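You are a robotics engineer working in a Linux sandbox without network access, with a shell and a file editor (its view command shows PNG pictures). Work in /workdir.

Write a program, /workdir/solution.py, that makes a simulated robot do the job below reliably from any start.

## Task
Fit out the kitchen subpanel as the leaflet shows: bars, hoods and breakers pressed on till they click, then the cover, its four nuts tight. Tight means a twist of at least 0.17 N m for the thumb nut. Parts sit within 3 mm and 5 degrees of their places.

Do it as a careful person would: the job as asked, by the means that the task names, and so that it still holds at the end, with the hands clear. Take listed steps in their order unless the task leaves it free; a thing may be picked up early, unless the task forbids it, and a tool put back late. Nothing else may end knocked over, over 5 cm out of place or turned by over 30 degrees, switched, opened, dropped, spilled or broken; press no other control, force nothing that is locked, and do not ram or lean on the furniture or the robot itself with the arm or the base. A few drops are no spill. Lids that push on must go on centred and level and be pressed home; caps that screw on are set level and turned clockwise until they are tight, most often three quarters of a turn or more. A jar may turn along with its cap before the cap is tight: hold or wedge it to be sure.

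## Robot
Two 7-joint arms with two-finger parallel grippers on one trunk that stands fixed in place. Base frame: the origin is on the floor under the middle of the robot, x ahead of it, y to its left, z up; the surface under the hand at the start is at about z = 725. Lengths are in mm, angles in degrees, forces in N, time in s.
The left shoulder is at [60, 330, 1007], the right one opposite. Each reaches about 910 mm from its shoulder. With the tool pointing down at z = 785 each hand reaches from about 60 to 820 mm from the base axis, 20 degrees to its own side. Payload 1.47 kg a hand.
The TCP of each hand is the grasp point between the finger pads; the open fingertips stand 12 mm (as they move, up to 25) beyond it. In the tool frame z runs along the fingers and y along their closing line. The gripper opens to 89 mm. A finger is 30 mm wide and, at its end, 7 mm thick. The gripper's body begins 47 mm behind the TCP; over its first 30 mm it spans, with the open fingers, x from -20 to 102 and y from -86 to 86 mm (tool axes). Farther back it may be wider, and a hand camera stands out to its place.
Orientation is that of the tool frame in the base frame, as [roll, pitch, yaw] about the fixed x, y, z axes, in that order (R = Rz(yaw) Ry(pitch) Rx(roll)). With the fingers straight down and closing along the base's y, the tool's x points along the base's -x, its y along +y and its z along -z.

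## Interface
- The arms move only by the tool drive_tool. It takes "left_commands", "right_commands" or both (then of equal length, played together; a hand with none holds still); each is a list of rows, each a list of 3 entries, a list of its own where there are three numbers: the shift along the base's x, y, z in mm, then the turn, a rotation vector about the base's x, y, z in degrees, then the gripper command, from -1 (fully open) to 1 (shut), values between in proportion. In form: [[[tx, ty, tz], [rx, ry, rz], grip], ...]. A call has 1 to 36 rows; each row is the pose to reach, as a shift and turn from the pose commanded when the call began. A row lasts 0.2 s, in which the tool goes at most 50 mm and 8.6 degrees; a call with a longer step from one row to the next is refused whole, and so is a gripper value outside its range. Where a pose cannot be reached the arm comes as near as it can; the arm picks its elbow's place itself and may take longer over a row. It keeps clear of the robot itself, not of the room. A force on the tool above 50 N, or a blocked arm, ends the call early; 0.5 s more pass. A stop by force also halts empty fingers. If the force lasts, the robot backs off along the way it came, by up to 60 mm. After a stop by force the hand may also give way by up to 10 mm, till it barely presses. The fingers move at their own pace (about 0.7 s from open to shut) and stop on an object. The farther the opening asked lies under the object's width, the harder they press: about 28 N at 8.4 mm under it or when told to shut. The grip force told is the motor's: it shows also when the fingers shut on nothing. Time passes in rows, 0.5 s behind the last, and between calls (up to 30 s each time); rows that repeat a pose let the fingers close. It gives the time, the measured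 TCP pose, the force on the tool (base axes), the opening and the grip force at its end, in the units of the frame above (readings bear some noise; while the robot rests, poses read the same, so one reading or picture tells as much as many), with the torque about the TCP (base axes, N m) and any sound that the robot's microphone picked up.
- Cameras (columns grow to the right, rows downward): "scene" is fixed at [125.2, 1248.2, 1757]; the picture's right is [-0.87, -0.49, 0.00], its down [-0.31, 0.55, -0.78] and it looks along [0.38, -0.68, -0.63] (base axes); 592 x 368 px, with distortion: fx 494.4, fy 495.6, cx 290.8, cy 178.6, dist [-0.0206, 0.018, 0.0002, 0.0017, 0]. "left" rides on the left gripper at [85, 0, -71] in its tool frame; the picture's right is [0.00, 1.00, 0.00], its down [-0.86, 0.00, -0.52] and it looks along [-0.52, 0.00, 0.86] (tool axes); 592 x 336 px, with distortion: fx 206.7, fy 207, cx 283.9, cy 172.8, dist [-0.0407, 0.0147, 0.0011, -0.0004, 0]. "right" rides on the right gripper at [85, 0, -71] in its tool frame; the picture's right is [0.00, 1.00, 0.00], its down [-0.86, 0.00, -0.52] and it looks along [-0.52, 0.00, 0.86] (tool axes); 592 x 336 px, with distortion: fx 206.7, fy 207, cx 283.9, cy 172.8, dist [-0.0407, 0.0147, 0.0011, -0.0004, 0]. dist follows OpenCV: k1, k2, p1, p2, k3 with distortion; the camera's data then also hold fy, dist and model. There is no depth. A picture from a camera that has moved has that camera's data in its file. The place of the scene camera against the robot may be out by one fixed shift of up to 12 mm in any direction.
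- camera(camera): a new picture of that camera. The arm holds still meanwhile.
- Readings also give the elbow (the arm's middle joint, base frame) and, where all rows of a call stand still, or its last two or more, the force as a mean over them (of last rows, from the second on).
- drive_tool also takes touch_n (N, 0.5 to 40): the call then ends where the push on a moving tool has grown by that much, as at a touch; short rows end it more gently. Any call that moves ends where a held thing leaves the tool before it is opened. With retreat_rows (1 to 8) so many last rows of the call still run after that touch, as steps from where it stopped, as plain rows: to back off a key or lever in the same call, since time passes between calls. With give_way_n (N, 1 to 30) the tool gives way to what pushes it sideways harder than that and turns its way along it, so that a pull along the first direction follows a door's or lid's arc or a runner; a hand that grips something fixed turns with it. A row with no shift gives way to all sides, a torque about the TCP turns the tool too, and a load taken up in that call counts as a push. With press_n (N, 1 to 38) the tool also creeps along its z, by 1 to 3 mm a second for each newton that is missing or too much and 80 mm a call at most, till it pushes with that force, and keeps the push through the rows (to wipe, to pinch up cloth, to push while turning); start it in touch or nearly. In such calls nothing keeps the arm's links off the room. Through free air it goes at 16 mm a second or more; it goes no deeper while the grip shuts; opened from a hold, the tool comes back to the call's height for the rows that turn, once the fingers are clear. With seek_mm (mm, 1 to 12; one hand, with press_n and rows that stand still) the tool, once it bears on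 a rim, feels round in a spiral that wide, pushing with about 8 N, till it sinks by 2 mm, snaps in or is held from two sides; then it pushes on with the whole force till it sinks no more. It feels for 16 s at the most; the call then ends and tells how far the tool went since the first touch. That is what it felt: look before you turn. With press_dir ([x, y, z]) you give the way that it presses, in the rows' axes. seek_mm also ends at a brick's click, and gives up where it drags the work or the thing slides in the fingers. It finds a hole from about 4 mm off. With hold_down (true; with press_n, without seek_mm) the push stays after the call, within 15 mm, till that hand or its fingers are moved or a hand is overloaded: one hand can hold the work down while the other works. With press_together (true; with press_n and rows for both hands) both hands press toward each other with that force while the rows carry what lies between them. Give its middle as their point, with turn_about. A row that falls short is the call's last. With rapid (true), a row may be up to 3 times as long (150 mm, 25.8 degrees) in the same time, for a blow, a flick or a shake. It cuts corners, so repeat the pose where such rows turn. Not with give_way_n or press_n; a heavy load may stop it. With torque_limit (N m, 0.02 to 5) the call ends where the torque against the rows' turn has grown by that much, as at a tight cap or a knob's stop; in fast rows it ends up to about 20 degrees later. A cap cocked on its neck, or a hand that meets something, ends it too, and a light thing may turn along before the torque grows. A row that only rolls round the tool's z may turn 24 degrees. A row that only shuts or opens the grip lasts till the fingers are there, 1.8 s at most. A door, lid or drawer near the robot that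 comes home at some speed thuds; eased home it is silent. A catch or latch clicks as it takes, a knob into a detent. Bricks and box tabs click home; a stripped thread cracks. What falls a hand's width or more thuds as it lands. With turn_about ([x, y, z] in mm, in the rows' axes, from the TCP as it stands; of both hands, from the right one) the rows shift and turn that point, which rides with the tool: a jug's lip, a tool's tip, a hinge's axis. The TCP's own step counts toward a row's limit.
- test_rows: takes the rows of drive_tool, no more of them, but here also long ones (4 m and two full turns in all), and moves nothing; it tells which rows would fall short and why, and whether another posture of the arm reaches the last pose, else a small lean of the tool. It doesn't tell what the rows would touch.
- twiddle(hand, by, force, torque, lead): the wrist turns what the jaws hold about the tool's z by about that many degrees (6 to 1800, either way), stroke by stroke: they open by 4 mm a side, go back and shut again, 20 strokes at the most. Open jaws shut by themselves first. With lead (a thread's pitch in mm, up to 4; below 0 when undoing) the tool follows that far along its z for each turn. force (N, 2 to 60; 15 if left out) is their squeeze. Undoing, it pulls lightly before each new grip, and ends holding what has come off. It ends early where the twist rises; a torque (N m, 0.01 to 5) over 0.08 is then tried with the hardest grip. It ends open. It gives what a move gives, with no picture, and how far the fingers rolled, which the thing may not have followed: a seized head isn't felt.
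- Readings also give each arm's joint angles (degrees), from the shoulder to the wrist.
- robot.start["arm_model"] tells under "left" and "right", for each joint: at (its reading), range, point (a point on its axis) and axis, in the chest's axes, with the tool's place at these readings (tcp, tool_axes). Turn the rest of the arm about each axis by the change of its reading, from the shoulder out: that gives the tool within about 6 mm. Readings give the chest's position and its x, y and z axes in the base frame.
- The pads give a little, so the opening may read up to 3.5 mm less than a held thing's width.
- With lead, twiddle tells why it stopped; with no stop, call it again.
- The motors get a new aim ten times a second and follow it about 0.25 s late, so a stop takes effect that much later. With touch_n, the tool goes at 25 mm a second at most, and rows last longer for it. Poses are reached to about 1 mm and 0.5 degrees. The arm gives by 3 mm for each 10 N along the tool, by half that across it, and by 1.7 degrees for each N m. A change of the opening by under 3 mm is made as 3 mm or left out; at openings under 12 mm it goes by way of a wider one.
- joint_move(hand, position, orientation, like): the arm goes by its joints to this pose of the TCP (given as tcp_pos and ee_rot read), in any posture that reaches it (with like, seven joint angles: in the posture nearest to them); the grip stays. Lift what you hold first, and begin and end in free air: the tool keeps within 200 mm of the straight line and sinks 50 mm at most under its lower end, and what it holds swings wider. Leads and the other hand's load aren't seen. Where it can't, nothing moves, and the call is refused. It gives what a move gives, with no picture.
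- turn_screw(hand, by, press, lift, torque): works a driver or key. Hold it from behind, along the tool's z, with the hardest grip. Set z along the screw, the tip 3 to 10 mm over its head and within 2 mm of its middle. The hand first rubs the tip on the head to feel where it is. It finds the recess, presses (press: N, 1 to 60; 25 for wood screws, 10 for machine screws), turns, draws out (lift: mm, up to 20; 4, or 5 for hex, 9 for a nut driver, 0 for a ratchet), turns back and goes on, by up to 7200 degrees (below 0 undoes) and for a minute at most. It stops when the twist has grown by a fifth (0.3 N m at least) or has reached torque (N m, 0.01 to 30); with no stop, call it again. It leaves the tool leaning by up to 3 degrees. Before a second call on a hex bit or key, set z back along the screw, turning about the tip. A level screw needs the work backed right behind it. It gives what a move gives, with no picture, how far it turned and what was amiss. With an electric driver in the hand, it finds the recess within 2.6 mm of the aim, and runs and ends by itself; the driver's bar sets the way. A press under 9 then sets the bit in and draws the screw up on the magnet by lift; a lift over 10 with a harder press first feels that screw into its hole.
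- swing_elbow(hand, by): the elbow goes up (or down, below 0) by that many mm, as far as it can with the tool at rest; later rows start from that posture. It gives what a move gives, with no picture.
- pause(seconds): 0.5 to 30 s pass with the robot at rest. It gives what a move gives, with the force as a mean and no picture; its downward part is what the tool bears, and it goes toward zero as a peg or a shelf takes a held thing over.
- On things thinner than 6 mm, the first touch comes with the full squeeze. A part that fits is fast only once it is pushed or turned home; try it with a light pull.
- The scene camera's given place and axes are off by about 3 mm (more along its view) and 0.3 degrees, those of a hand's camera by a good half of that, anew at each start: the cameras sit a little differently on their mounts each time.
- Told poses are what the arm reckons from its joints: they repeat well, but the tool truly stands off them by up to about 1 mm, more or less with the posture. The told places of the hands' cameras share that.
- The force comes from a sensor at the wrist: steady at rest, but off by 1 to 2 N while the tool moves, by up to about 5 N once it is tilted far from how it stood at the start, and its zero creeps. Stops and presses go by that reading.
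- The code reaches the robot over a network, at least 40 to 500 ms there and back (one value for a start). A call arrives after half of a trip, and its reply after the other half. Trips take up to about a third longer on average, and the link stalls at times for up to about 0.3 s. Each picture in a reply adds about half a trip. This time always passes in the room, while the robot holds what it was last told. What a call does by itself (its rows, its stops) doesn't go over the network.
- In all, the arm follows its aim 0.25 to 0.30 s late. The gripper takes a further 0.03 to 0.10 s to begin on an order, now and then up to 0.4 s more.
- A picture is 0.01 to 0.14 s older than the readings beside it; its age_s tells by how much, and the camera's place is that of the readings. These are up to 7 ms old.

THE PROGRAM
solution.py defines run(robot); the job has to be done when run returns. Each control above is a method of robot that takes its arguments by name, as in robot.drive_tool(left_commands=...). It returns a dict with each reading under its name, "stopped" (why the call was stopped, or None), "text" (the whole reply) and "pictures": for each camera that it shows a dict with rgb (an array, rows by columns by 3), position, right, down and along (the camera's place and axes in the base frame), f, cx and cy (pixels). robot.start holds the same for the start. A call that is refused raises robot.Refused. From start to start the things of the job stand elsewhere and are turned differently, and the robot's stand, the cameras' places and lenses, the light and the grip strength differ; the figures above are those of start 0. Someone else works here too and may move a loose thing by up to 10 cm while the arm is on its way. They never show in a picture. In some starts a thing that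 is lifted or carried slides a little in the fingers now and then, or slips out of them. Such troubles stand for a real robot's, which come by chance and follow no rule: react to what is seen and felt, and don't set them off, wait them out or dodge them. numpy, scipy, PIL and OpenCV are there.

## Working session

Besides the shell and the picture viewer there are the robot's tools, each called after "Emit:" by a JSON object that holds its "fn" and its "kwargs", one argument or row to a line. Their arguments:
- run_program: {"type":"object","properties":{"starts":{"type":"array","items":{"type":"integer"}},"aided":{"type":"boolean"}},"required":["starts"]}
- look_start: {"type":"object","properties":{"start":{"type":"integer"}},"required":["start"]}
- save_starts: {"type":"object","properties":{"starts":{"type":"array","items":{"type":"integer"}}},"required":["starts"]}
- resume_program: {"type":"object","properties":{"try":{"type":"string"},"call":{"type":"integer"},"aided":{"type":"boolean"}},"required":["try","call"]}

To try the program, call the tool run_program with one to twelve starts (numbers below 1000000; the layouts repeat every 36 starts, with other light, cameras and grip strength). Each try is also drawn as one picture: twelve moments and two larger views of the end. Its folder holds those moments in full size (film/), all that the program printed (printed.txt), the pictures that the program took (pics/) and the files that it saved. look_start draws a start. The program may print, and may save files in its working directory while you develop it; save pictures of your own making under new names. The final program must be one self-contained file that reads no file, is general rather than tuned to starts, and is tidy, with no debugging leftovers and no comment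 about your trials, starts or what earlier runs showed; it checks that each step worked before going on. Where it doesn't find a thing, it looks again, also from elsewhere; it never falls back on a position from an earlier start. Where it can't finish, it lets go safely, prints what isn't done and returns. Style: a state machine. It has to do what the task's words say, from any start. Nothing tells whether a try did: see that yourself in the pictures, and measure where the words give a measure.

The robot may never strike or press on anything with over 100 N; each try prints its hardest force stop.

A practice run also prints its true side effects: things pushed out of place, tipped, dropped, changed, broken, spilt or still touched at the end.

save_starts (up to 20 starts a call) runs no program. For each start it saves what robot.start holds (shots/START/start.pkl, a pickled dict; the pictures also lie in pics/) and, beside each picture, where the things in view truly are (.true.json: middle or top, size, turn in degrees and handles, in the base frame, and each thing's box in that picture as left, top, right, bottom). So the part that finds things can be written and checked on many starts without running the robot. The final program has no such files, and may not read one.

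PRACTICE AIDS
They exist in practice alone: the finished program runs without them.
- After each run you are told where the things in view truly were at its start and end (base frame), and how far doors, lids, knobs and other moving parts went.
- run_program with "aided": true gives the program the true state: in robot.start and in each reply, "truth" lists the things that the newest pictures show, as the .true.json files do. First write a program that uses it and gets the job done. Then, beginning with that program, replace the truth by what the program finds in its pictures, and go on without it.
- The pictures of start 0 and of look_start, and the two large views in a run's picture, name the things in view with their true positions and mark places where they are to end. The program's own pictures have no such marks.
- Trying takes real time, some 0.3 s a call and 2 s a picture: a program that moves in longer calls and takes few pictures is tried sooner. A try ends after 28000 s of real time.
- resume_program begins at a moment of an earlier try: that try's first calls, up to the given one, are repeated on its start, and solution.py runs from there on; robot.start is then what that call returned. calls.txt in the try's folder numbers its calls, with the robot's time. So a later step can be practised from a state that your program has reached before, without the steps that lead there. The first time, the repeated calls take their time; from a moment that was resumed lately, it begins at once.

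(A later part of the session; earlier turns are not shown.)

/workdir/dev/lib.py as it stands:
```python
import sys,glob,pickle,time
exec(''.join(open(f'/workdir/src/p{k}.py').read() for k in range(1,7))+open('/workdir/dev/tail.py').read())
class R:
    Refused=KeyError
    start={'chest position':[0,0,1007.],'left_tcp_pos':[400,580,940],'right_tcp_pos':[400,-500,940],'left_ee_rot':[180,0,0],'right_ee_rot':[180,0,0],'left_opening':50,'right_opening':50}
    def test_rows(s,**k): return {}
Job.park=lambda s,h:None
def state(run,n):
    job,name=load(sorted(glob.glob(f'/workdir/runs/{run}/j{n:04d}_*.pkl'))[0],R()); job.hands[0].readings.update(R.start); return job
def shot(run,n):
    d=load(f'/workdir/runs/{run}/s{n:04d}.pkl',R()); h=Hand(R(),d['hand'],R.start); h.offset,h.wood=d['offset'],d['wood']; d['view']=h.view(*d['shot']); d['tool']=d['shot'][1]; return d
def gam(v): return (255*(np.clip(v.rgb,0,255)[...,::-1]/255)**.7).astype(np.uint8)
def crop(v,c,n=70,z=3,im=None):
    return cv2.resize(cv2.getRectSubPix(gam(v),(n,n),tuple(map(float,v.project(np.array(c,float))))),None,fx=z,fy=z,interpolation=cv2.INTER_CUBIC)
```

Emit:
{"fn": "run_program", "kwargs": {
  "starts": [177,178,179,180,181,182,183,184,185,186,187,188]
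}}

```text
start 177: the program ran to its end; ended at 1502 s after 522 calls; force stops 0; side effects: none; picture: runs/051_start177/film.png
truly, at the start (base frame, mm): subpanel enclosure middle [670.0, 133.0, 764.0], turned -92.0 degrees; panel cover middle [641.0, 494.0, 739.0], turned 160.0 degrees; neutral bar middle [516.0, -80.0, 734.0], turned -77.0 degrees; ground bar middle [512.0, 272.0, 736.0], turned -103.0 degrees; lug hood middle [697.0, -137.0, 734.0], turned 137.0 degrees; lug hood middle [423.0, -111.0, 734.0], turned 68.0 degrees; double breaker middle [629.0, -258.0, 750.0], turned -4.0 degrees; ground fault breaker middle [531.0, -403.0, 737.0], turned 1.0 degrees; single breaker middle [503.0, 95.0, 737.0], turned 14.0 degrees; single breaker middle [810.0, -144.0, 737.0], turned -130.0 degrees; ground fault breaker middle [827.0, -329.0, 737.0], turned -77.0 degrees; single breaker middle [684.0, -406.0, 737.0], turned 48.0 degrees; single breaker middle [473.0, -208.0, 737.0], turned -45.0 degrees; thumb nut middle [448.0, 265.0, 733.0], turned 3.0 degrees; thumb nut middle [425.0, 377.0, 733.0], turned 174.0 degrees; thumb nut middle [720.0, -82.0, 733.0], turned 128.0 degrees
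truly, at the end (base frame, mm): subpanel enclosure middle [601.0, 125.0, 764.0], turned -92.0 degrees; panel cover middle [601.0, 126.0, 802.0], turned -92.0 degrees; double breaker middle [568.0, 179.0, 775.0], turned -92.0 degrees; ground fault breaker middle [567.0, 141.0, 775.0], turned -93.0 degrees; single breaker middle [566.0, 115.0, 775.0], turned -92.0 degrees; single breaker middle [562.0, 14.0, 775.0], turned -92.0 degrees; ground fault breaker middle [564.0, 65.0, 775.0], turned -92.0 degrees; single breaker middle [565.0, 90.0, 775.0], turned -92.0 degrees; single breaker middle [563.0, 39.0, 775.0], turned -92.0 degrees; thumb nut middle [508.0, -15.0, 798.0], turned -19.0 degrees; thumb nut middle [695.0, 265.0, 798.0], turned 161.0 degrees; thumb nut middle [684.0, -21.0, 798.0], turned 178.0 degrees; thumb nut middle [519.0, 271.0, 798.0], turned 92.0 degrees
The subpanel is fitted out.

start 178: the program ran to its end; ended at 1756 s after 642 calls; force stops 0; side effects: none; picture: runs/051_start178/film.png
truly, at the start (base frame, mm): subpanel enclosure middle [678.0, 166.0, 764.0], turned -82.0 degrees; panel cover middle [614.0, 607.0, 739.0], turned -96.0 degrees; neutral bar middle [513.0, 102.0, 736.0], turned -80.0 degrees; ground bar middle [503.0, 250.0, 734.0], turned 80.0 degrees; lug hood middle [432.0, 252.0, 734.0], turned 166.0 degrees; lug hood middle [453.0, 204.0, 734.0], turned 160.0 degrees; double breaker middle [834.0, -72.0, 750.0], turned -33.0 degrees; ground fault breaker middle [570.0, -322.0, 737.0], turned 156.0 degrees; single breaker middle [768.0, -230.0, 737.0], turned -102.0 degrees; single breaker middle [444.0, -90.0, 737.0], turned 164.0 degrees; ground fault breaker middle [577.0, -76.0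, 737.0], turned 14.0 degrees; single breaker middle [458.0, -210.0, 737.0], turned -138.0 degrees; single breaker middle [429.0, 33.0, 737.0], turned -133.0 degrees; thumb nut middle [417.0, 334.0, 733.0], turned -70.0 degrees; thumb nut middle [477.0, 331.0, 733.0], turned -17.0 degrees; thumb nut middle [444.0, 112.0, 733.0], turned -51.0 degrees
truly, at the end (base frame, mm): subpanel enclosure middle [625.0, 245.0, 764.0], turned -88.0 degrees; panel cover middle [625.0, 246.0, 802.0], turned -88.0 degrees; double breaker middle [588.0, 296.0, 775.0], turned -88.0 degrees; ground fault breaker middle [590.0, 258.0, 775.0], turned -88.0 degrees; single breaker middle [595.0, 131.0, 775.0], turned -87.0 degrees; single breaker middle [592.0, 207.0, 775.0], turned -88.0 degrees; ground fault breaker middle [593.0, 182.0, 775.0], turned -88.0 degrees; single breaker middle [591.0, 233.0, 775.0], turned -88.0 degrees; single breaker middle [594.0, 157.0, 775.0], turned -88.0 degrees; thumb nut middle [543.0, 99.0, 798.0], turned -93.0 degrees; thumb nut middle [708.0, 391.0, 798.0], turned -29.0 degrees; thumb nut middle [532.0, 385.0, 798.0], turned -19.0 degrees
Setback in insert: the single breaker slipped out
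Setback in insert: the cover slipped out
Setback in insert: the nut slipped out
The subpanel is fitted out.

start 179: the program ran to its end; ended at 2016 s after 673 calls; force stops 0; side effects: none; picture: runs/051_start179/film.png
truly, at the start (base frame, mm): subpanel enclosure middle [672.0, 101.0, 764.0], turned -85.0 degrees; panel cover middle [628.0, 451.0, 739.0], turned 6.0 degrees; neutral bar middle [688.0, -128.0, 734.0], turned -10.0 degrees; ground bar middle [496.0, 154.0, 734.0], turned -80.0 degrees; lug hood middle [483.0, 55.0, 734.0], turned -168.0 degrees; lug hood middle [445.0, -196.0, 734.0], turned 9.0 degrees; double breaker middle [597.0, -391.0, 750.0], turned 143.0 degrees; ground fault breaker middle [700.0, -212.0, 737.0], turned -52.0 degrees; single breaker middle [496.0, -129.0, 737.0], turned -63.0 degrees; single breaker middle [860.0, -154.0, 737.0], turned 76.0 degrees; ground fault breaker middle [655.0, -306.0, 737.0], turned 119.0 degrees; single breaker middle [537.0, -248.0, 737.0], turned 156.0 degrees; single breaker middle [840.0, -297.0, 737.0], turned 53.0 degrees; thumb nut middle [441.0, 140.0, 733.0], turned -82.0 degrees; thumb nut middle [483.0, -12.0, 733.0], turned 171.0 degrees; thumb nut middle [421.0, -88.0, 733.0], turned -37.0 degrees
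truly, at the end (base frame, mm): subpanel enclosure middle [601.0, 67.0, 764.0], turned -84.0 degrees; panel cover middle [600.0, 67.0, 802.0], turned -84.0 degrees; double breaker middle [560.0, 116.0, 775.0], turned -84.0 degrees; ground fault breaker middle [564.0, 78.0, 775.0], turned -84.0 degrees; single breaker middle [569.0, 27.0, 775.0], turned -84.0 degrees; single breaker middle [577.0, -49.0, 775.0], turned -84.0 degrees; ground fault breaker middle [572.0, 2.0, 775.0], turned -84.0 degrees; single breaker middle [567.0, 52.0, 775.0], turned -84.0 degrees; single breaker middle [574.0, -23.0, 775.0], turned -84.0 degrees; thumb nut middle [527.0, -84.0, 798.0], turned -139.0 degrees; thumb nut middle [674.0, 218.0, 798.0], turned 9.0 degrees; thumb nut middle [702.0, -67.0, 798.0], turned 39.0 degrees
Setback in hand_over: the single breaker slipped out
Setback in put_down: the nut slipped out
The subpanel is fitted out.

start 180: the program ran to its end; ended at 1504 s after 493 calls; force stops 0; side effects: none; picture: runs/051_start180/film.png
truly, at the start (base frame, mm): subpanel enclosure middle [675.0, 187.0, 764.0], turned -96.0 degrees; panel cover middle [686.0, 593.0, 739.0], turned 83.0 degrees; neutral bar middle [486.0, 90.0, 734.0], turned -106.0 degrees; ground bar middle [504.0, 284.0, 736.0], turned -89.0 degrees; lug hood middle [490.0, 489.0, 734.0], turned -96.0 degrees; lug hood middle [580.0, -51.0, 734.0], turned -47.0 degrees; double breaker middle [464.0, -88.0, 750.0], turned -1.0 degrees; ground fault breaker middle [599.0, -120.0, 737.0], turned -56.0 degrees; single breaker middle [583.0, -314.0, 737.0], turned -45.0 degrees; single breaker middle [506.0, -208.0, 737.0], turned 123.0 degrees; ground fault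 breaker middle [857.0, -110.0, 737.0], turned -131.0 degrees; single breaker middle [744.0, -117.0, 737.0], turned 51.0 degrees; single breaker middle [706.0, -306.0, 737.0], turned -112.0 degrees; thumb nut middle [471.0, 369.0, 733.0], turned 62.0 degrees; thumb nut middle [519.0, 203.0, 733.0], turned -52.0 degrees; thumb nut middle [451.0, 240.0, 733.0], turned 57.0 degrees
truly, at the end (base frame, mm): subpanel enclosure middle [626.0, 203.0, 764.0], turned -96.0 degrees; panel cover middle [625.0, 203.0, 802.0], turned -96.0 degrees; double breaker middle [597.0, 259.0, 775.0], turned -97.0 degrees; ground fault breaker middle [593.0, 221.0, 775.0], turned -96.0 degrees; single breaker middle [588.0, 171.0, 775.0], turned -96.0 degrees; single breaker middle [582.0, 120.0, 775.0], turned -96.0 degrees; ground fault breaker middle [585.0, 145.0, 775.0], turned -96.0 degrees; single breaker middle [580.0, 95.0, 775.0], turned -96.0 degrees; single breaker middle [590.0, 196.0, 775.0], turned -96.0 degrees; thumb nut middle [699.0, 51.0, 798.0], turned 61.0 degrees; thumb nut middle [554.0, 354.0, 798.0], turned -40.0 degrees; thumb nut middle [524.0, 70.0, 798.0], turned 20.0 degrees; thumb nut middle [729.0, 336.0, 798.0], turned 146.0 degrees
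Setback in hand_over: the ground fault breaker slipped out
The subpanel is fitted out.

start 181: the program ran to its end; ended at 1801 s after 538 calls; force stops 0; side effects: none; picture: runs/051_start181/film.png
truly, at the start (base frame, mm): subpanel enclosure middle [667.0, 324.0, 764.0], turned -93.0 degrees; panel cover middle [640.0, 658.0, 739.0], turned -8.0 degrees; neutral bar middle [505.0, -7.0, 734.0], turned -96.0 degrees; ground bar middle [458.0, 472.0, 734.0], turned 76.0 degrees; lug hood middle [459.0, 122.0, 734.0], turned -66.0 degrees; lug hood middle [576.0, 86.0, 734.0], turned 153.0 degrees; double breaker middle [825.0, -126.0, 750.0], turned -64.0 degrees; ground fault breaker middle [592.0, -16.0, 737.0], turned 136.0 degrees; single breaker middle [458.0, 255.0, 737.0], turned -69.0 degrees; single breaker middle [473.0, -113.0, 737.0], turned -4.0 degrees; ground fault breaker middle [760.0, 92.0, 737.0], turned -111.0 degrees; single breaker middle [773.0, -9.0, 737.0], turned 175.0 degrees; single breaker middle [590.0, -186.0, 737.0], turned -97.0 degrees; thumb nut middle [426.0, 335.0, 733.0], turned -132.0 degrees; thumb nut middle [472.0, 386.0, 733.0], turned -11.0 degrees; thumb nut middle [441.0, 52.0, 733.0], turned -177.0 degrees
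truly, at the end (base frame, mm): subpanel enclosure middle [648.0, 324.0, 764.0], turned -92.0 degrees; panel cover middle [648.0, 323.0, 802.0], turned -92.0 degrees; double breaker middle [615.0, 378.0, 775.0], turned -92.0 degrees; ground fault breaker middle [614.0, 340.0, 775.0], turned -92.0 degrees; single breaker middle [612.0, 289.0, 775.0], turned -92.0 degrees; single breaker middle [610.0, 238.0, 775.0], turned -92.0 degrees; ground fault breaker middle [611.0, 264.0, 775.0], turned -92.0 degrees; single breaker middle [609.0, 213.0, 775.0], turned -92.0 degrees; single breaker middle [613.0, 315.0, 775.0], turned -92.0 degrees; thumb nut middle [742.0, 463.0, 798.0], turned -136.0 degrees; thumb nut middle [555.0, 185.0, 798.0], turned -44.0 degrees; thumb nut middle [566.0, 470.0, 798.0], turned -126.0 degrees; thumb nut middle [731.0, 178.0, 798.0], turned -104.0 degrees
Setback in lay: the cover doesn't sit in the fingers as it should
The subpanel is fitted out.

start 182: the program ran to its end; ended at 1702 s after 618 calls; force stops 0; side effects: none; picture: runs/051_start182/film.png
truly, at the start (base frame, mm): subpanel enclosure middle [707.0, 153.0, 764.0], turned 92.0 degrees; panel cover middle [623.0, 562.0, 739.0], turned 2.0 degrees; neutral bar middle [512.0, 102.0, 734.0], turned 24.0 degrees; ground bar middle [585.0, 389.0, 734.0], turned -114.0 degrees; lug hood middle [488.0, 306.0, 734.0], turned 54.0 degrees; lug hood middle [515.0, 206.0, 734.0], turned 73.0 degrees; double breaker middle [747.0, -297.0, 750.0], turned -71.0 degrees; ground fault breaker middle [530.0, -27.0, 737.0], turned -146.0 degrees; single breaker middle [436.0, -55.0, 737.0], turned -157.0 degrees; single breaker middle [796.0, -130.0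, 737.0], turned 26.0 degrees; ground fault breaker middle [631.0, -257.0, 737.0], turned 164.0 degrees; single breaker middle [491.0, -200.0, 737.0], turned 172.0 degrees; single breaker middle [660.0, -135.0, 737.0], turned -81.0 degrees; thumb nut middle [552.0, 258.0, 733.0], turned -27.0 degrees; thumb nut middle [431.0, 205.0, 733.0], turned -67.0 degrees; thumb nut middle [635.0, -47.0, 733.0], turned -140.0 degrees
truly, at the end (base frame, mm): subpanel enclosure middle [627.0, 232.0, 764.0], turned 88.0 degrees; panel cover middle [627.0, 232.0, 802.0], turned 88.0 degrees; double breaker middle [660.0, 178.0, 775.0], turned 88.0 degrees; ground fault breaker middle [664.0, 293.0, 775.0], turned 88.0 degrees; single breaker middle [663.0, 267.0, 775.0], turned 88.0 degrees; single breaker middle [666.0, 343.0, 775.0], turned 88.0 degrees; ground fault breaker middle [662.0, 217.0, 775.0], turned 88.0 degrees; single breaker middle [665.0, 318.0, 775.0], turned 88.0 degrees; single breaker middle [662.0, 242.0, 775.0], turned 88.0 degrees; thumb nut middle [710.0, 86.0, 798.0], turned -47.0 degrees; thumb nut middle [720.0, 372.0, 798.0], turned -60.0 degrees; thumb nut middle [534.0, 93.0, 798.0], turned 9.0 degrees; thumb nut middle [544.0, 378.0, 798.0], turned -80.0 degrees
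Setback in insert: the nut slipped out
Setback in insert: the nut slipped out
The subpanel is fitted out.

start 183: the program ran to its end; ended at 1625 s after 509 calls; force stops 0; side effects: none; picture: runs/051_start183/film.png
truly, at the start (base frame, mm): subpanel enclosure middle [692.0, 153.0, 764.0], turned 89.0 degrees; panel cover middle [599.0, 554.0, 739.0], turned 71.0 degrees; neutral bar middle [494.0, 122.0, 734.0], turned 3.0 degrees; ground bar middle [477.0, 64.0, 734.0], turned -28.0 degrees; lug hood middle [729.0, -89.0, 734.0], turned -134.0 degrees; lug hood middle [539.0, 328.0, 734.0], turned -148.0 degrees; double breaker middle [718.0, -187.0, 750.0], turned -55.0 degrees; ground fault breaker middle [537.0, -376.0, 737.0], turned 65.0 degrees; single breaker middle [460.0, -138.0, 737.0], turned 151.0 degrees; single breaker middle [588.0, -214.0, 737.0], turned 65.0 degrees; ground fault breaker middle [603.0, -150.0, 737.0], turned -88.0 degrees; single breaker middle [462.0, -257.0, 737.0], turned -174.0 degrees; single breaker middle [771.0, -356.0, 737.0], turned 39.0 degrees; thumb nut middle [432.0, 196.0, 733.0], turned 82.0 degrees; thumb nut middle [410.0, 245.0, 733.0], turned -148.0 degrees; thumb nut middle [412.0, -37.0, 733.0], turned -74.0 degrees
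truly, at the end (base frame, mm): subpanel enclosure middle [602.0, 119.0, 764.0], turned 90.0 degrees; panel cover middle [602.0, 120.0, 802.0], turned 90.0 degrees; double breaker middle [637.0, 67.0, 775.0], turned 90.0 degrees; ground fault breaker middle [637.0, 181.0, 775.0], turned 90.0 degrees; single breaker middle [636.0, 207.0, 775.0], turned 90.0 degrees; single breaker middle [637.0, 130.0, 775.0], turned 90.0 degrees; ground fault breaker middle [637.0, 105.0, 775.0], turned 90.0 degrees; single breaker middle [637.0, 156.0, 775.0], turned 90.0 degrees; single breaker middle [636.0, 232.0, 775.0], turned 90.0 degrees; thumb nut middle [689.0, 263.0, 798.0], turned 107.0 degrees; thumb nut middle [514.0, -24.0, 798.0], turned 169.0 degrees; thumb nut middle [690.0, -23.0, 798.0], turned -116.0 degrees; thumb nut middle [513.0, 262.0, 798.0], turned -16.0 degrees
Setback in pick: the fingers missed the hood
The subpanel is fitted out.

start 184: the program ran to its end; ended at 2135 s after 842 calls; force stops 0; side effects: none; picture: runs/051_start184/film.png
truly, at the start (base frame, mm): subpanel enclosure middle [697.0, 105.0, 764.0], turned -87.0 degrees; panel cover middle [629.0, 505.0, 739.0], turned 41.0 degrees; neutral bar middle [506.0, 26.0, 736.0], turned -109.0 degrees; ground bar middle [531.0, 265.0, 734.0], turned -151.0 degrees; lug hood middle [425.0, 108.0, 734.0], turned 150.0 degrees; lug hood middle [511.0, -84.0, 734.0], turned -19.0 degrees; double breaker middle [790.0, -386.0, 750.0], turned 135.0 degrees; ground fault breaker middle [452.0, -284.0, 737.0], turned 103.0 degrees; single breaker middle [591.0, -116.0, 737.0], turned -56.0 degrees; single breaker middle [592.0, -247.0, 737.0], turned 167.0 degrees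; ground fault breaker middle [750.0, -142.0, 737.0], turned 63.0 degrees; single breaker middle [571.0, -173.0, 737.0], turned 132.0 degrees; single breaker middle [874.0, -268.0, 737.0], turned 109.0 degrees; thumb nut middle [424.0, 289.0, 733.0], turned -112.0 degrees; thumb nut middle [419.0, 195.0, 733.0], turned -68.0 degrees; thumb nut middle [453.0, -88.0, 733.0], turned 131.0 degrees
truly, at the end (base frame, mm): subpanel enclosure middle [595.0, 123.0, 764.0], turned -88.0 degrees; panel cover middle [594.0, 124.0, 802.0], turned -88.0 degrees; double breaker middle [558.0, 175.0, 775.0], turned -88.0 degrees; ground fault breaker middle [559.0, 137.0, 775.0], turned -88.0 degrees; single breaker middle [561.0, 86.0, 775.0], turned -88.0 degrees; single breaker middle [560.0, 111.0, 775.0], turned -88.0 degrees; ground fault breaker middle [561.0, 60.0, 775.0], turned -88.0 degrees; single breaker middle [562.0, 35.0, 775.0], turned -88.0 degrees; single breaker middle [563.0, 10.0, 775.0], turned -88.0 degrees; thumb nut middle [511.0, -22.0, 798.0], turned 157.0 degrees; thumb nut middle [687.0, -17.0, 798.0], turned -55.0 degrees; thumb nut middle [679.0, 269.0, 798.0], turned 95.0 degrees; thumb nut middle [503.0, 264.0, 798.0], turned 156.0 degrees
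Setback in put_down: the ground bar slipped out
Setback in pick: the fingers missed the ground bar
Setback in pick: the fingers missed the ground bar
Setback in insert: the hood slipped out
Setback in hand_over: the double breaker slipped out
Setback in insert: the cover slipped out
Setback in insert: the nut slipped out
The subpanel is fitted out.

start 185: the program ran to its end; ended at 1533 s after 498 calls; force stops 0; side effects: none; picture: runs/051_start185/film.png
truly, at the start (base frame, mm): subpanel enclosure middle [678.0, 221.0, 764.0], turned -84.0 degrees; panel cover middle [675.0, 621.0, 739.0], turned 144.0 degrees; neutral bar middle [433.0, -89.0, 734.0], turned -55.0 degrees; ground bar middle [437.0, 306.0, 734.0], turned 3.0 degrees; lug hood middle [430.0, 145.0, 734.0], turned 57.0 degrees; lug hood middle [526.0, 41.0, 734.0], turned -97.0 degrees; double breaker middle [473.0, -222.0, 750.0], turned 58.0 degrees; ground fault breaker middle [625.0, -295.0, 737.0], turned -60.0 degrees; single breaker middle [601.0, -100.0, 737.0], turned 149.0 degrees; single breaker middle [730.0, -139.0, 737.0], turned 152.0 degrees; ground fault breaker middle [847.0, -106.0, 737.0], turned -27.0 degrees; single breaker middle [682.0, 3.0, 737.0], turned -57.0 degrees; single breaker middle [551.0, -238.0, 737.0], turned -142.0 degrees; thumb nut middle [508.0, 214.0, 733.0], turned 151.0 degrees; thumb nut middle [495.0, 384.0, 733.0], turned 4.0 degrees; thumb nut middle [436.0, 50.0, 733.0], turned -179.0 degrees
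truly, at the end (base frame, mm): subpanel enclosure middle [608.0, 212.0, 764.0], turned -83.0 degrees; panel cover middle [607.0, 213.0, 802.0], turned -83.0 degrees; double breaker middle [567.0, 260.0, 775.0], turned -83.0 degrees; ground fault breaker middle [571.0, 223.0, 775.0], turned -83.0 degrees; single breaker middle [577.0, 172.0, 775.0], turned -83.0 degrees; single breaker middle [587.0, 97.0, 775.0], turned -83.0 degrees; ground fault breaker middle [580.0, 147.0, 775.0], turned -83.0 degrees; single breaker middle [583.0, 122.0, 775.0], turned -83.0 degrees; single breaker middle [574.0, 197.0, 775.0], turned -83.0 degrees; thumb nut middle [678.0, 365.0, 798.0], turned -110.0 degrees; thumb nut middle [503.0, 344.0, 798.0], turned -159.0 degrees; thumb nut middle [538.0, 60.0, 798.0], turned -81.0 degrees
The subpanel is fitted out.

start 186: the program ran to its end; ended at 1644 s after 511 calls; force stops 0; side effects: none; picture: runs/051_start186/film.png
truly, at the start (base frame, mm): subpanel enclosure middle [687.0, 165.0, 764.0], turned -84.0 degrees; panel cover middle [627.0, 550.0, 739.0], turned -126.0 degrees; neutral bar middle [530.0, 12.0, 734.0], turned 102.0 degrees; ground bar middle [444.0, 234.0, 734.0], turned 157.0 degrees; lug hood middle [479.0, 325.0, 734.0], turned -86.0 degrees; lug hood middle [548.0, -104.0, 734.0], turned 24.0 degrees; double breaker middle [448.0, -202.0, 750.0], turned 30.0 degrees; ground fault breaker middle [682.0, -67.0, 737.0], turned -159.0 degrees; single breaker middle [545.0, -311.0, 737.0], turned -105.0 degrees; single breaker middle [678.0, -282.0, 737.0], turned 65.0 degrees; ground fault breaker middle [852.0, -216.0, 737.0], turned -61.0 degrees; single breaker middle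 [805.0, -70.0, 737.0], turned 14.0 degrees; single breaker middle [547.0, -192.0, 737.0], turned -153.0 degrees; thumb nut middle [531.0, 297.0, 733.0], turned 18.0 degrees; thumb nut middle [511.0, 134.0, 733.0], turned 79.0 degrees; thumb nut middle [455.0, -51.0, 733.0], turned 97.0 degrees
truly, at the end (base frame, mm): subpanel enclosure middle [599.0, 180.0, 764.0], turned -85.0 degrees; panel cover middle [599.0, 180.0, 802.0], turned -85.0 degrees; double breaker middle [559.0, 230.0, 775.0], turned -85.0 degrees; ground fault breaker middle [563.0, 192.0, 775.0], turned -85.0 degrees; single breaker middle [565.0, 166.0, 775.0], turned -85.0 degrees; single breaker middle [571.0, 90.0, 775.0], turned -85.0 degrees; ground fault breaker middle [569.0, 116.0, 775.0], turned -85.0 degrees; single breaker middle [573.0, 65.0, 775.0], turned -85.0 degrees; single breaker middle [567.0, 141.0, 775.0], turned -85.0 degrees; thumb nut middle [674.0, 330.0, 798.0], turned -103.0 degrees; thumb nut middle [699.0, 45.0, 798.0], turned 53.0 degrees; thumb nut middle [499.0, 315.0, 798.0], turned 129.0 degrees; thumb nut middle [523.0, 30.0, 798.0], turned -159.0 degrees
The subpanel is fitted out.

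start 187: the program ran to its end; ended at 2032 s after 731 calls; force stops 0; side effects: none; picture: runs/051_start187/film.png
truly, at the start (base frame, mm): subpanel enclosure middle [663.0, 324.0, 764.0], turned -84.0 degrees; panel cover middle [594.0, 646.0, 739.0], turned 1.0 degrees; neutral bar middle [463.0, 88.0, 734.0], turned -91.0 degrees; ground bar middle [438.0, 343.0, 734.0], turned 94.0 degrees; lug hood middle [473.0, 438.0, 734.0], turned 58.0 degrees; lug hood middle [422.0, -9.0, 734.0], turned -91.0 degrees; double breaker middle [478.0, -208.0, 750.0], turned -53.0 degrees; ground fault breaker middle [574.0, 42.0, 737.0], turned -51.0 degrees; single breaker middle [675.0, -91.0, 737.0], turned 126.0 degrees; single breaker middle [846.0, 33.0, 737.0], turned -128.0 degrees; ground fault breaker middle [737.0, 108.0, 737.0], turned 137.0 degrees; single breaker middle [460.0, -101.0, 737.0], turned 172.0 degrees; single breaker middle [574.0, -37.0, 737.0], turned -174.0 degrees; thumb nut middle [500.0, 381.0, 733.0], turned -44.0 degrees; thumb nut middle [442.0, 273.0, 733.0], turned 140.0 degrees; thumb nut middle [510.0, 176.0, 733.0], turned -176.0 degrees
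truly, at the end (base frame, mm): subpanel enclosure middle [640.0, 324.0, 764.0], turned -85.0 degrees; panel cover middle [639.0, 323.0, 802.0], turned -85.0 degrees; double breaker middle [601.0, 373.0, 775.0], turned -85.0 degrees; ground fault breaker middle [604.0, 335.0, 775.0], turned -85.0 degrees; single breaker middle [613.0, 234.0, 775.0], turned -85.0 degrees; single breaker middle [615.0, 208.0, 775.0], turned -85.0 degrees; ground fault breaker middle [611.0, 259.0, 775.0], turned -85.0 degrees; single breaker middle [609.0, 284.0, 775.0], turned -85.0 degrees; single breaker middle [606.0, 310.0, 775.0], turned -85.0 degrees; thumb nut middle [715.0, 474.0, 798.0], turned -74.0 degrees; thumb nut middle [741.0, 189.0, 798.0], turned 122.0 degrees; thumb nut middle [565.0, 173.0, 798.0], turned 161.0 degrees; thumb nut middle [540.0, 458.0, 798.0], turned 96.0 degrees
Setback in hand_over: the ground bar slipped out
Setback in insert: the ground fault breaker slipped out
Setback in fish: the fallen ground fault breaker doesn't come out
The subpanel is fitted out.

start 188: the program ran to its end; ended at 1456 s after 487 calls; force stops 0; side effects: none; picture: runs/051_start188/film.png
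truly, at the start (base frame, mm): subpanel enclosure middle [681.0, 192.0, 764.0], turned -89.0 degrees; panel cover middle [662.0, 613.0, 739.0], turned 180.0 degrees; neutral bar middle [506.0, 52.0, 734.0], turned 93.0 degrees; ground bar middle [455.0, 295.0, 734.0], turned 23.0 degrees; lug hood middle [514.0, 355.0, 734.0], turned -91.0 degrees; lug hood middle [434.0, 498.0, 734.0], turned 27.0 degrees; double breaker middle [636.0, -295.0, 750.0], turned -143.0 degrees; ground fault breaker middle [623.0, -54.0, 737.0], turned 156.0 degrees; single breaker middle [505.0, 199.0, 737.0], turned 40.0 degrees; single breaker middle [785.0, -80.0, 737.0], turned 121.0 degrees; ground fault breaker middle [690.0, -182.0, 737.0], turned -18.0 degrees; single breaker middle [481.0, -182.0, 737.0], turned -2.0 degrees; single breaker middle [460.0, -56.0, 737.0], turned 114.0 degrees; thumb nut middle [507.0, 412.0, 733.0], turned 81.0 degrees; thumb nut middle [531.0, 279.0, 733.0], turned 65.0 degrees; thumb nut middle [429.0, 26.0, 733.0], turned -137.0 degrees
truly, at the end (base frame, mm): subpanel enclosure middle [615.0, 209.0, 764.0], turned -89.0 degrees; panel cover middle [614.0, 210.0, 802.0], turned -89.0 degrees; double breaker middle [579.0, 261.0, 775.0], turned -89.0 degrees; ground fault breaker middle [580.0, 223.0, 775.0], turned -89.0 degrees; single breaker middle [582.0, 121.0, 775.0], turned -89.0 degrees; single breaker middle [582.0, 96.0, 775.0], turned -89.0 degrees; ground fault breaker middle [581.0, 147.0, 775.0], turned -89.0 degrees; single breaker middle [581.0, 172.0, 775.0], turned -89.0 degrees; single breaker middle [580.0, 198.0, 775.0], turned -89.0 degrees; thumb nut middle [701.0, 354.0, 798.0], turned -40.0 degrees; thumb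 nut middle [706.0, 68.0, 798.0], turned -72.0 degrees; thumb nut middle [525.0, 350.0, 798.0], turned -131.0 degrees; thumb nut middle [530.0, 65.0, 798.0], turned 52.0 degrees
The subpanel is fitted out.
```

```bash
cd /workdir && cat dev/verify.py && echo ------- && cat dev/verify2.py && echo ------ && cat dev/fin.py && ls runs/051_start177 runs/051_start177/film | head -50
```

```text
"""Measures the fitted parts in the hand pictures of final-file tries: verify.py out run:x,y,yaw ..."""
exec(''.join(open(f'/workdir/src/p{k}.py').read() for k in range(1,7)))
import sys,glob,json,re
np.set_printoptions(precision=1,suppress=True,linewidth=200)
def view(f):
    d=json.load(open(f[:-3]+'json')); d['rgb']=cv2.imread(f)[...,::-1]; return View(d,np.zeros(3),Boxes())
def draw(v,items,c,Zm=2):
    im=cv2.resize((255*(np.clip(v.rgb,0,255)[...,::-1]/255)**.7).astype(np.uint8),None,fx=Zm,fy=Zm,interpolation=cv2.INTER_CUBIC)
    for p in items: cv2.circle(im,tuple(np.round(v.project(p)*Zm+.5).astype(int)),3,(255,0,255),-1)
    return cv2.resize(im,(592,336),interpolation=cv2.INTER_AREA)
inner=[p for st in STEPS[:5] for p in st]; full=ENCLOSURE
for s,a in inner: full=full.joined(s,a)
closed=full.joined(COVER,STEPS[5][0][1]); ims=[]
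for arg in sys.argv[2:]:
    run,p=arg.split(':'); x,y,yaw=map(float,p.split(',')); P=frame((0,0,yaw),(x,y,BENCH))
    fs=sorted(glob.glob(f'/workdir/runs/{run}/pics/*.png'),key=lambda f:int(f.split('/')[-1].split('_')[0]))
    fs=[f for f in fs if 'scene' not in f]
    def fit(f):
        v=view(f)
        if norm(v.eye[:2]-(x,y))>170 or not v.shows(apply(P,(0,0,60))): return -1
        pts=apply(P,[np.add(a,(0,-5,67)) for s,a in inner if s is SINGLE])
        blue=sample(cv2.dilate(v.colours[COLOURS.index('blue')],np.ones((7,7))),v.project(pts)[None])[0]
        red=sample(cv2.dilate(v.colours[COLOURS.index('yellow')],np.ones((7,7))),v.project(apply(P,[(a,b,50) for a,b in LUGS]))[None])[0]
        if (blue>0).sum()<3 or red.max()<-.5: return 0
        return align(full,P,[v],Boxes(),(5,5,3,.3,.3,3),tries=level_moves(6,1,steps(2,.5)))[1]+(blue>0).sum()/5
    f=max(fs[-70:],key=fit); v=view(f)
    Q,met=align(full,P,[v],Boxes(),(5,5,3,.3,.3,3),tries=level_moves(6,1,steps(2,.5))); out=[]
    for k,(s,a) in enumerate(inner):
        others=ENCLOSURE.cores.at(Q)+sum((t.cores.at(Q@shift(b)) for j,(t,b) in enumerate(inner) if j!=k),Boxes())
        N,m=align(s,Q@shift(a),[v],others,(3,3,3,.5,.5,3),Q[:3,:3],grid(steps(3,1),steps(3,1),[0],[0],[0],[0]))
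        d=inverse(Q@shift(a))@N; out.append(f'{s.name[0]}{norm(d[:3,3]):.1f}/{norm(turn_of(d)):.0f}({m:.1f})')
    calls=[l.split() for l in open(f'/workdir/runs/{run}/calls.txt') if l[0].isdigit()]; T=[]; prev=None
    for c in calls:
        if c[3]=='twiddle':
            if prev[3]!='twiddle': T.append(0)
            T[-1]+=float(c[1])-float(prev[1])
        prev=c
    print(run,f.split('/')[-1],f'met {met:.2f}',' '.join(out),'twiddle s',np.round(T))
    a=draw(v,[apply(Q,np.add(a,(0,0,s.push[0] if s not in BREAKERS else 58))) for s,a in inner],0); cv2.putText(a,run[9:],(5,25),0,.8,(0,0,255),2)
    studs=apply(P,[(u,w,81.5) for u,w in STUDS]); last=view(fs[-3])
    ims.append(np.hstack([a,draw(last,[],0)]))
for k in range(0,len(ims),4): cv2.imwrite(f'/workdir/v/{sys.argv[1]}{k//4}.jpg',np.vstack(ims[k:k+4]))
-------
"""Per part: offset from its seat in the pictures that show it best (after the breakers are in, or any for bars and hoods)."""
exec(open('/workdir/dev/verify.py').read().split('for arg in')[0])
def stage(n):
    s=ENCLOSURE
    for t,a in inner[:n]: s=s.joined(t,a)
    return s
S4=stage(4)
for arg in sys.argv[1:]:
    run,p=arg.split(':'); x,y,yaw=map(float,p.split(',')); P=frame((0,0,yaw),(x,y,BENCH))
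    fs=sorted(glob.glob(f'/workdir/runs/{run}/pics/*.png'),key=lambda f:int(f.split('/')[-1].split('_')[0]))
    fs=[f for f in fs if 'scene' not in f]; R=[[] for _ in inner]
    for f in fs[len(fs)//3:]:
        v=view(f)
        if norm(v.eye[:2]-(x,y))>300 or not v.shows(apply(P,(0,0,60))): continue
        Q,met=align(S4,P,[v],Boxes(),(40,40,3,.3,.3,3),tries=level_moves(6,1.5,steps(1,1)))
        if met<.33:
            T=grid(steps(90,2),steps(40,2),[0],[0],[0],steps(2,1)); T=T[T[:,0]>-10]
            Q,met=align(S4,P,[v],Boxes(),(60,60,3,.3,.3,3),tries=T[:30000])
        if met<.33: continue
        for k,(s,a) in enumerate(inner[:4]):
            if not v.shows(apply(Q@shift(a),s.edges[0])).all(): continue
            N,m=align(s,Q@shift(a),[v],ENCLOSURE.cores.at(Q),(3,3,3,.5,.5,3),Q[:3,:3],grid(steps(4,1),steps(4,1),[0],[0],[0],[0]))
            d=inverse(Q@shift(a))@N
            if m>.62: R[k].append((*d[:3,3],norm(turn_of(d))))
    print(run[9:],' '.join(f'{s.name[0]} {norm(np.median(r,0)[:3]):.1f}mm {np.median(r,0)[3]:.0f}deg n{len(r)} |' if r else f'{s.name[0]} ? |' for (s,a),r in zip(inner[:4],R)),flush=True)
------
"""Views of a final-file try, rebuilt from its pictures."""
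exec(open('/workdir/dev/lib.py').read())
import json
def final_shots(run):
    fs=sorted(glob.glob(f'/workdir/runs/{run}/pics/*.png'),key=lambda f:int(f.split('/')[-1].split('_')[0]))
    fs=[f for f in fs if not f.split('/')[-1].startswith('000')]
    cams=[int(l.split()[0]) for l in open(f'/workdir/runs/{run}/calls.txt') if l.strip().endswith('camera')]
    return dict(zip(cams,fs))
def load_shot(f,opening=88.8):
    d=json.load(open(f[:-3]+'json')); d['rgb']=cv2.imread(f)[...,::-1]
    A=np.array([d['right'],d['down'],d['along']]).T; B=np.array([[0,1,0],[-.8556,0,-.5176],[-.5176,0,.8556]]).T
    Rm=Rotation.from_matrix(A@B.T).as_matrix(); T=np.eye(4); T[:3,:3]=Rm; T[:3,3]=d['position']-Rm@CAMERA[:3]
    return d,T,gripper(opening).at(T)
def final_survey(run):
    F=final_shots(run); job=Job(R()); views=[]; fs=list(F.values())[:10]
    for hand in job.hands[::-1]:
        shots=[load_shot(f) for f in fs if hand.name in f]
        hand.offset = np.median([OpenFingers.camera_offset(picture, tool) for picture, tool, _ in shots], 0)
        hand.wood = np.median([np.log(rgb[0] / rgb[2]) for rgb in (hand.view(*shot).bench + 5 for shot in shots)])
        views += [hand.view(*shot) for shot in shots]
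    return job,views,F
def final_view(job,f,opening): return job.hands['right' in f].view(*load_shot(f,opening))
runs/051_start177:
calls.txt
film
film.png
pics
printed.txt
solution.py

runs/051_start177/film:
00_0s.png
01_51s.png
02_92s.png
03_137s.png
04_198s.png
05_279s.png
06_433s.png
07_606s.png
08_801s.png
09_1064s.png
10_1316s.png
11_1502s.png
```

```bash
cd /workdir && export OMP_NUM_THREADS=1 OPENBLAS_NUM_THREADS=1 && A="051_start177:601,125,-92 051_start178:625,245,-88 051_start179:601,67,-84 051_start180:626,203,-96 051_start181:648,324,-92 051_start182:627,232,88" && B="051_start183:602,119,90 051_start184:595,123,-88 051_start185:608,212,-83 051_start186:599,180,-85 051_start187:640,324,-85 051_start188:615,209,-89" && (timeout 550 python3 dev/verify.py fa $A > v/fa.txt 2>&1 & timeout 550 python3 dev/verify.py fb $B > v/fb.txt 2>&1; wait); cat v/fa.txt v/fb.txt; cmp solution.py runs/051_start177/solution.py && echo same_file
```

```text
051_start177 479_right.png met 0.35 n4.9/0(0.5) g3.3/1(0.6) h0.0/0(0.0) h0.0/0(0.0) d2.8/1(0.7) g2.0/0(0.7) g1.2/0(0.6) s1.8/0(0.6) s0.6/1(0.6) s0.6/1(0.4) s1.0/1(0.2) twiddle s [137. 148. 138. 155.]
051_start178 486_left.png met 0.61 n2.0/0(0.7) g0.8/0(0.7) h1.1/0(0.8) h2.7/0(0.3) d0.7/1(0.3) g0.6/0(0.8) g1.3/0(1.0) s0.9/0(0.7) s0.6/1(0.7) s0.9/0(0.7) s0.9/0(0.6) twiddle s [139. 150. 155. 157.]
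051_start179 524_left.png met 0.55 n0.8/0(0.7) g0.6/0(0.7) h0.2/0(0.9) h1.8/0(0.4) d1.3/1(0.7) g0.7/0(0.7) g0.9/0(0.8) s0.9/0(0.7) s0.6/0(0.7) s1.7/1(0.6) s1.7/0(0.7) twiddle s [159. 152. 153. 157.]
051_start180 435_left.png met 0.53 n0.9/0(0.6) g1.0/0(0.6) h0.3/0(1.0) h2.9/1(0.6) d1.9/1(0.7) g0.5/0(0.8) g0.9/0(0.7) s0.8/0(0.6) s0.6/0(0.7) s1.5/0(0.6) s0.8/0(0.7) twiddle s [149. 153. 149. 154.]
051_start181 567_left.png met 0.36 n0.0/0(0.0) g0.0/0(0.0) h0.0/0(0.0) h0.0/0(0.0) d0.5/0(0.1) g1.9/0(0.5) g1.2/0(0.6) s1.8/0(0.6) s0.5/0(0.5) s1.0/0(0.5) s1.1/0(0.5) twiddle s [149. 157. 150. 155.]
051_start182 460_left.png met 0.32 n3.3/1(0.6) g4.3/0(0.6) h1.9/0(0.8) h2.3/0(0.8) d2.6/0(0.5) g4.3/1(0.7) g0.8/1(0.4) s2.1/1(0.5) s4.1/1(0.7) s0.5/0(0.3) s1.5/0(0.3) twiddle s [155. 146. 155. 152.]
051_start183 467_left.png met 0.62 n2.9/0(0.8) g0.6/0(0.7) h0.7/0(0.9) h0.4/1(1.0) d0.8/0(0.7) g0.2/0(0.9) g0.2/0(0.8) s0.5/0(0.8) s0.7/0(0.8) s0.7/0(0.8) s0.7/0(0.7) twiddle s [154. 157. 157. 150.]
051_start184 689_left.png met 0.57 n2.6/0(0.7) g1.6/0(0.7) h0.6/1(0.8) h0.8/0(0.8) d1.5/0(0.7) g1.6/1(0.8) g1.2/0(0.8) s0.8/0(0.6) s0.6/0(0.6) s1.0/0(0.6) s0.8/1(0.6) twiddle s [155. 153. 146. 152.]
051_start185 454_left.png met 0.58 n0.4/0(0.8) g1.0/0(0.6) h0.3/0(0.9) h2.3/2(0.5) d0.4/1(0.7) g0.9/0(0.8) g1.1/0(0.7) s1.2/0(0.6) s0.6/1(0.6) s1.0/0(0.6) s1.2/0(0.4) twiddle s [147. 155. 154. 153.]
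051_start186 470_left.png met 0.57 n0.6/0(0.8) g0.9/1(0.6) h0.3/0(1.0) h0.9/0(0.3) d0.5/0(0.7) g0.4/0(0.8) g0.9/0(0.8) s2.2/0(0.7) s0.7/1(0.6) s1.0/0(0.7) s1.2/0(0.9) twiddle s [159. 156. 158. 158.]
051_start187 763_left.png met 0.36 n0.0/0(0.0) g0.0/0(0.0) h0.0/0(0.0) h0.0/0(0.0) d2.1/1(0.3) g1.0/0(0.5) g2.1/0(0.5) s2.3/0(0.5) s1.4/0(0.4) s1.5/0(0.5) s0.7/0(0.5) twiddle s [178. 153. 156. 151.]
051_start188 439_left.png met 0.47 n2.0/0(0.6) g0.2/0(0.5) h1.3/0(0.9) h2.7/1(0.4) d0.7/0(0.5) g0.7/0(0.7) g0.1/0(0.7) s0.6/1(0.5) s0.9/0(0.6) s0.6/0(0.6) s1.2/0(0.8) twiddle s [152. 154. 156. 150.]
same_file
```

View /workdir/runs/051_start187/film.png

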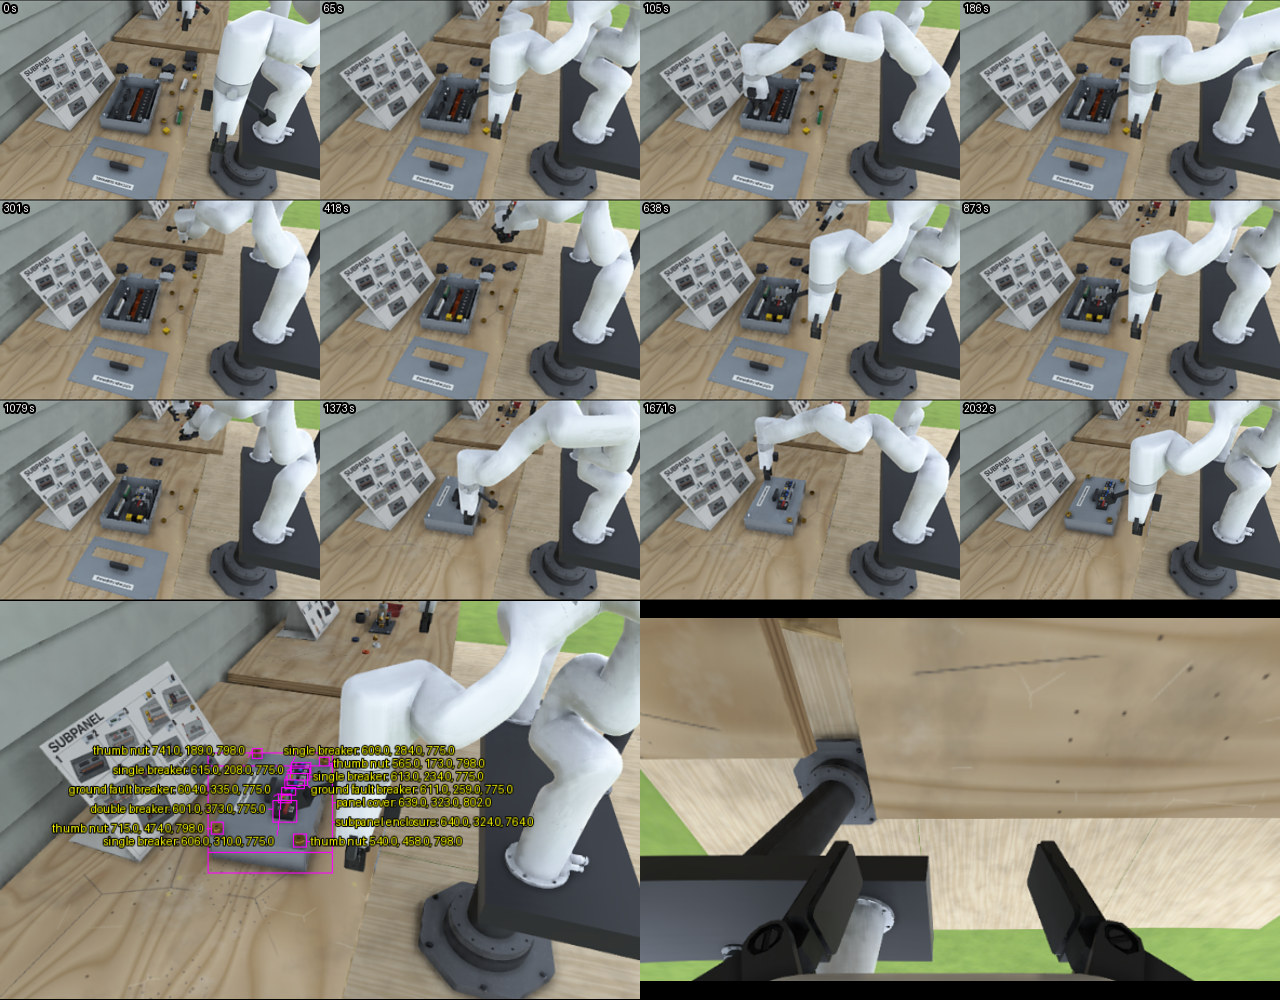

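```bash
cd /workdir && export OMP_NUM_THREADS=1 OPENBLAS_NUM_THREADS=1 && A="051_start177:601,125,-92 051_start182:627,232,88 051_start178:625,245,-88 051_start179:601,67,-84 051_start180:626,203,-96 051_start183:602,119,90" && B="051_start181:648,324,-92 051_start187:640,324,-85 051_start184:595,123,-88 051_start185:608,212,-83 051_start186:599,180,-85 051_start188:615,209,-89" && (python3 dev/verify2.py $A > v/fa2.txt 2>&1 & python3 dev/verify2.py $B > v/fb2.txt 2>&1; wait); cat v/fa2.txt v/fb2.txt
```

```text
177 n 2.5mm 0deg n5 | g 2.3mm 1deg n11 | h 1.3mm 0deg n6 | h 1.5mm 1deg n3 |
182 n 2.0mm 0deg n2 | g 0.5mm 0deg n4 | h 0.4mm 1deg n6 | h 1.3mm 1deg n5 |
178 n 3.5mm 0deg n4 | g 1.1mm 0deg n5 | h 0.8mm 0deg n6 | h 0.9mm 0deg n4 |
179 n 1.5mm 0deg n10 | g 2.0mm 0deg n13 | h 3.0mm 1deg n14 | h 2.9mm 0deg n12 |
180 n 0.9mm 0deg n7 | g 0.4mm 0deg n18 | h 1.1mm 0deg n10 | h 1.2mm 0deg n9 |
183 n 1.7mm 0deg n7 | g 1.0mm 0deg n15 | h 0.7mm 0deg n10 | h 1.1mm 1deg n9 |
181 n 2.2mm 0deg n8 | g 1.9mm 0deg n17 | h 1.4mm 1deg n11 | h 1.3mm 0deg n10 |
187 n 2.5mm 0deg n22 | g 1.3mm 0deg n33 | h 0.9mm 0deg n44 | h 1.4mm 0deg n39 |
184 n 1.3mm 0deg n14 | g 0.9mm 0deg n23 | h 0.8mm 0deg n22 | h 0.9mm 0deg n15 |
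185 n 0.6mm 0deg n9 | g 0.4mm 0deg n13 | h 0.4mm 0deg n10 | h 0.4mm 0deg n11 |
186 n 1.0mm 0deg n9 | g 0.3mm 0deg n15 | h 0.6mm 1deg n12 | h 0.7mm 0deg n13 |
188 n 3.3mm 0deg n4 | g 1.4mm 0deg n9 | h 2.4mm 0deg n5 | h 2.6mm 1deg n5 |
```

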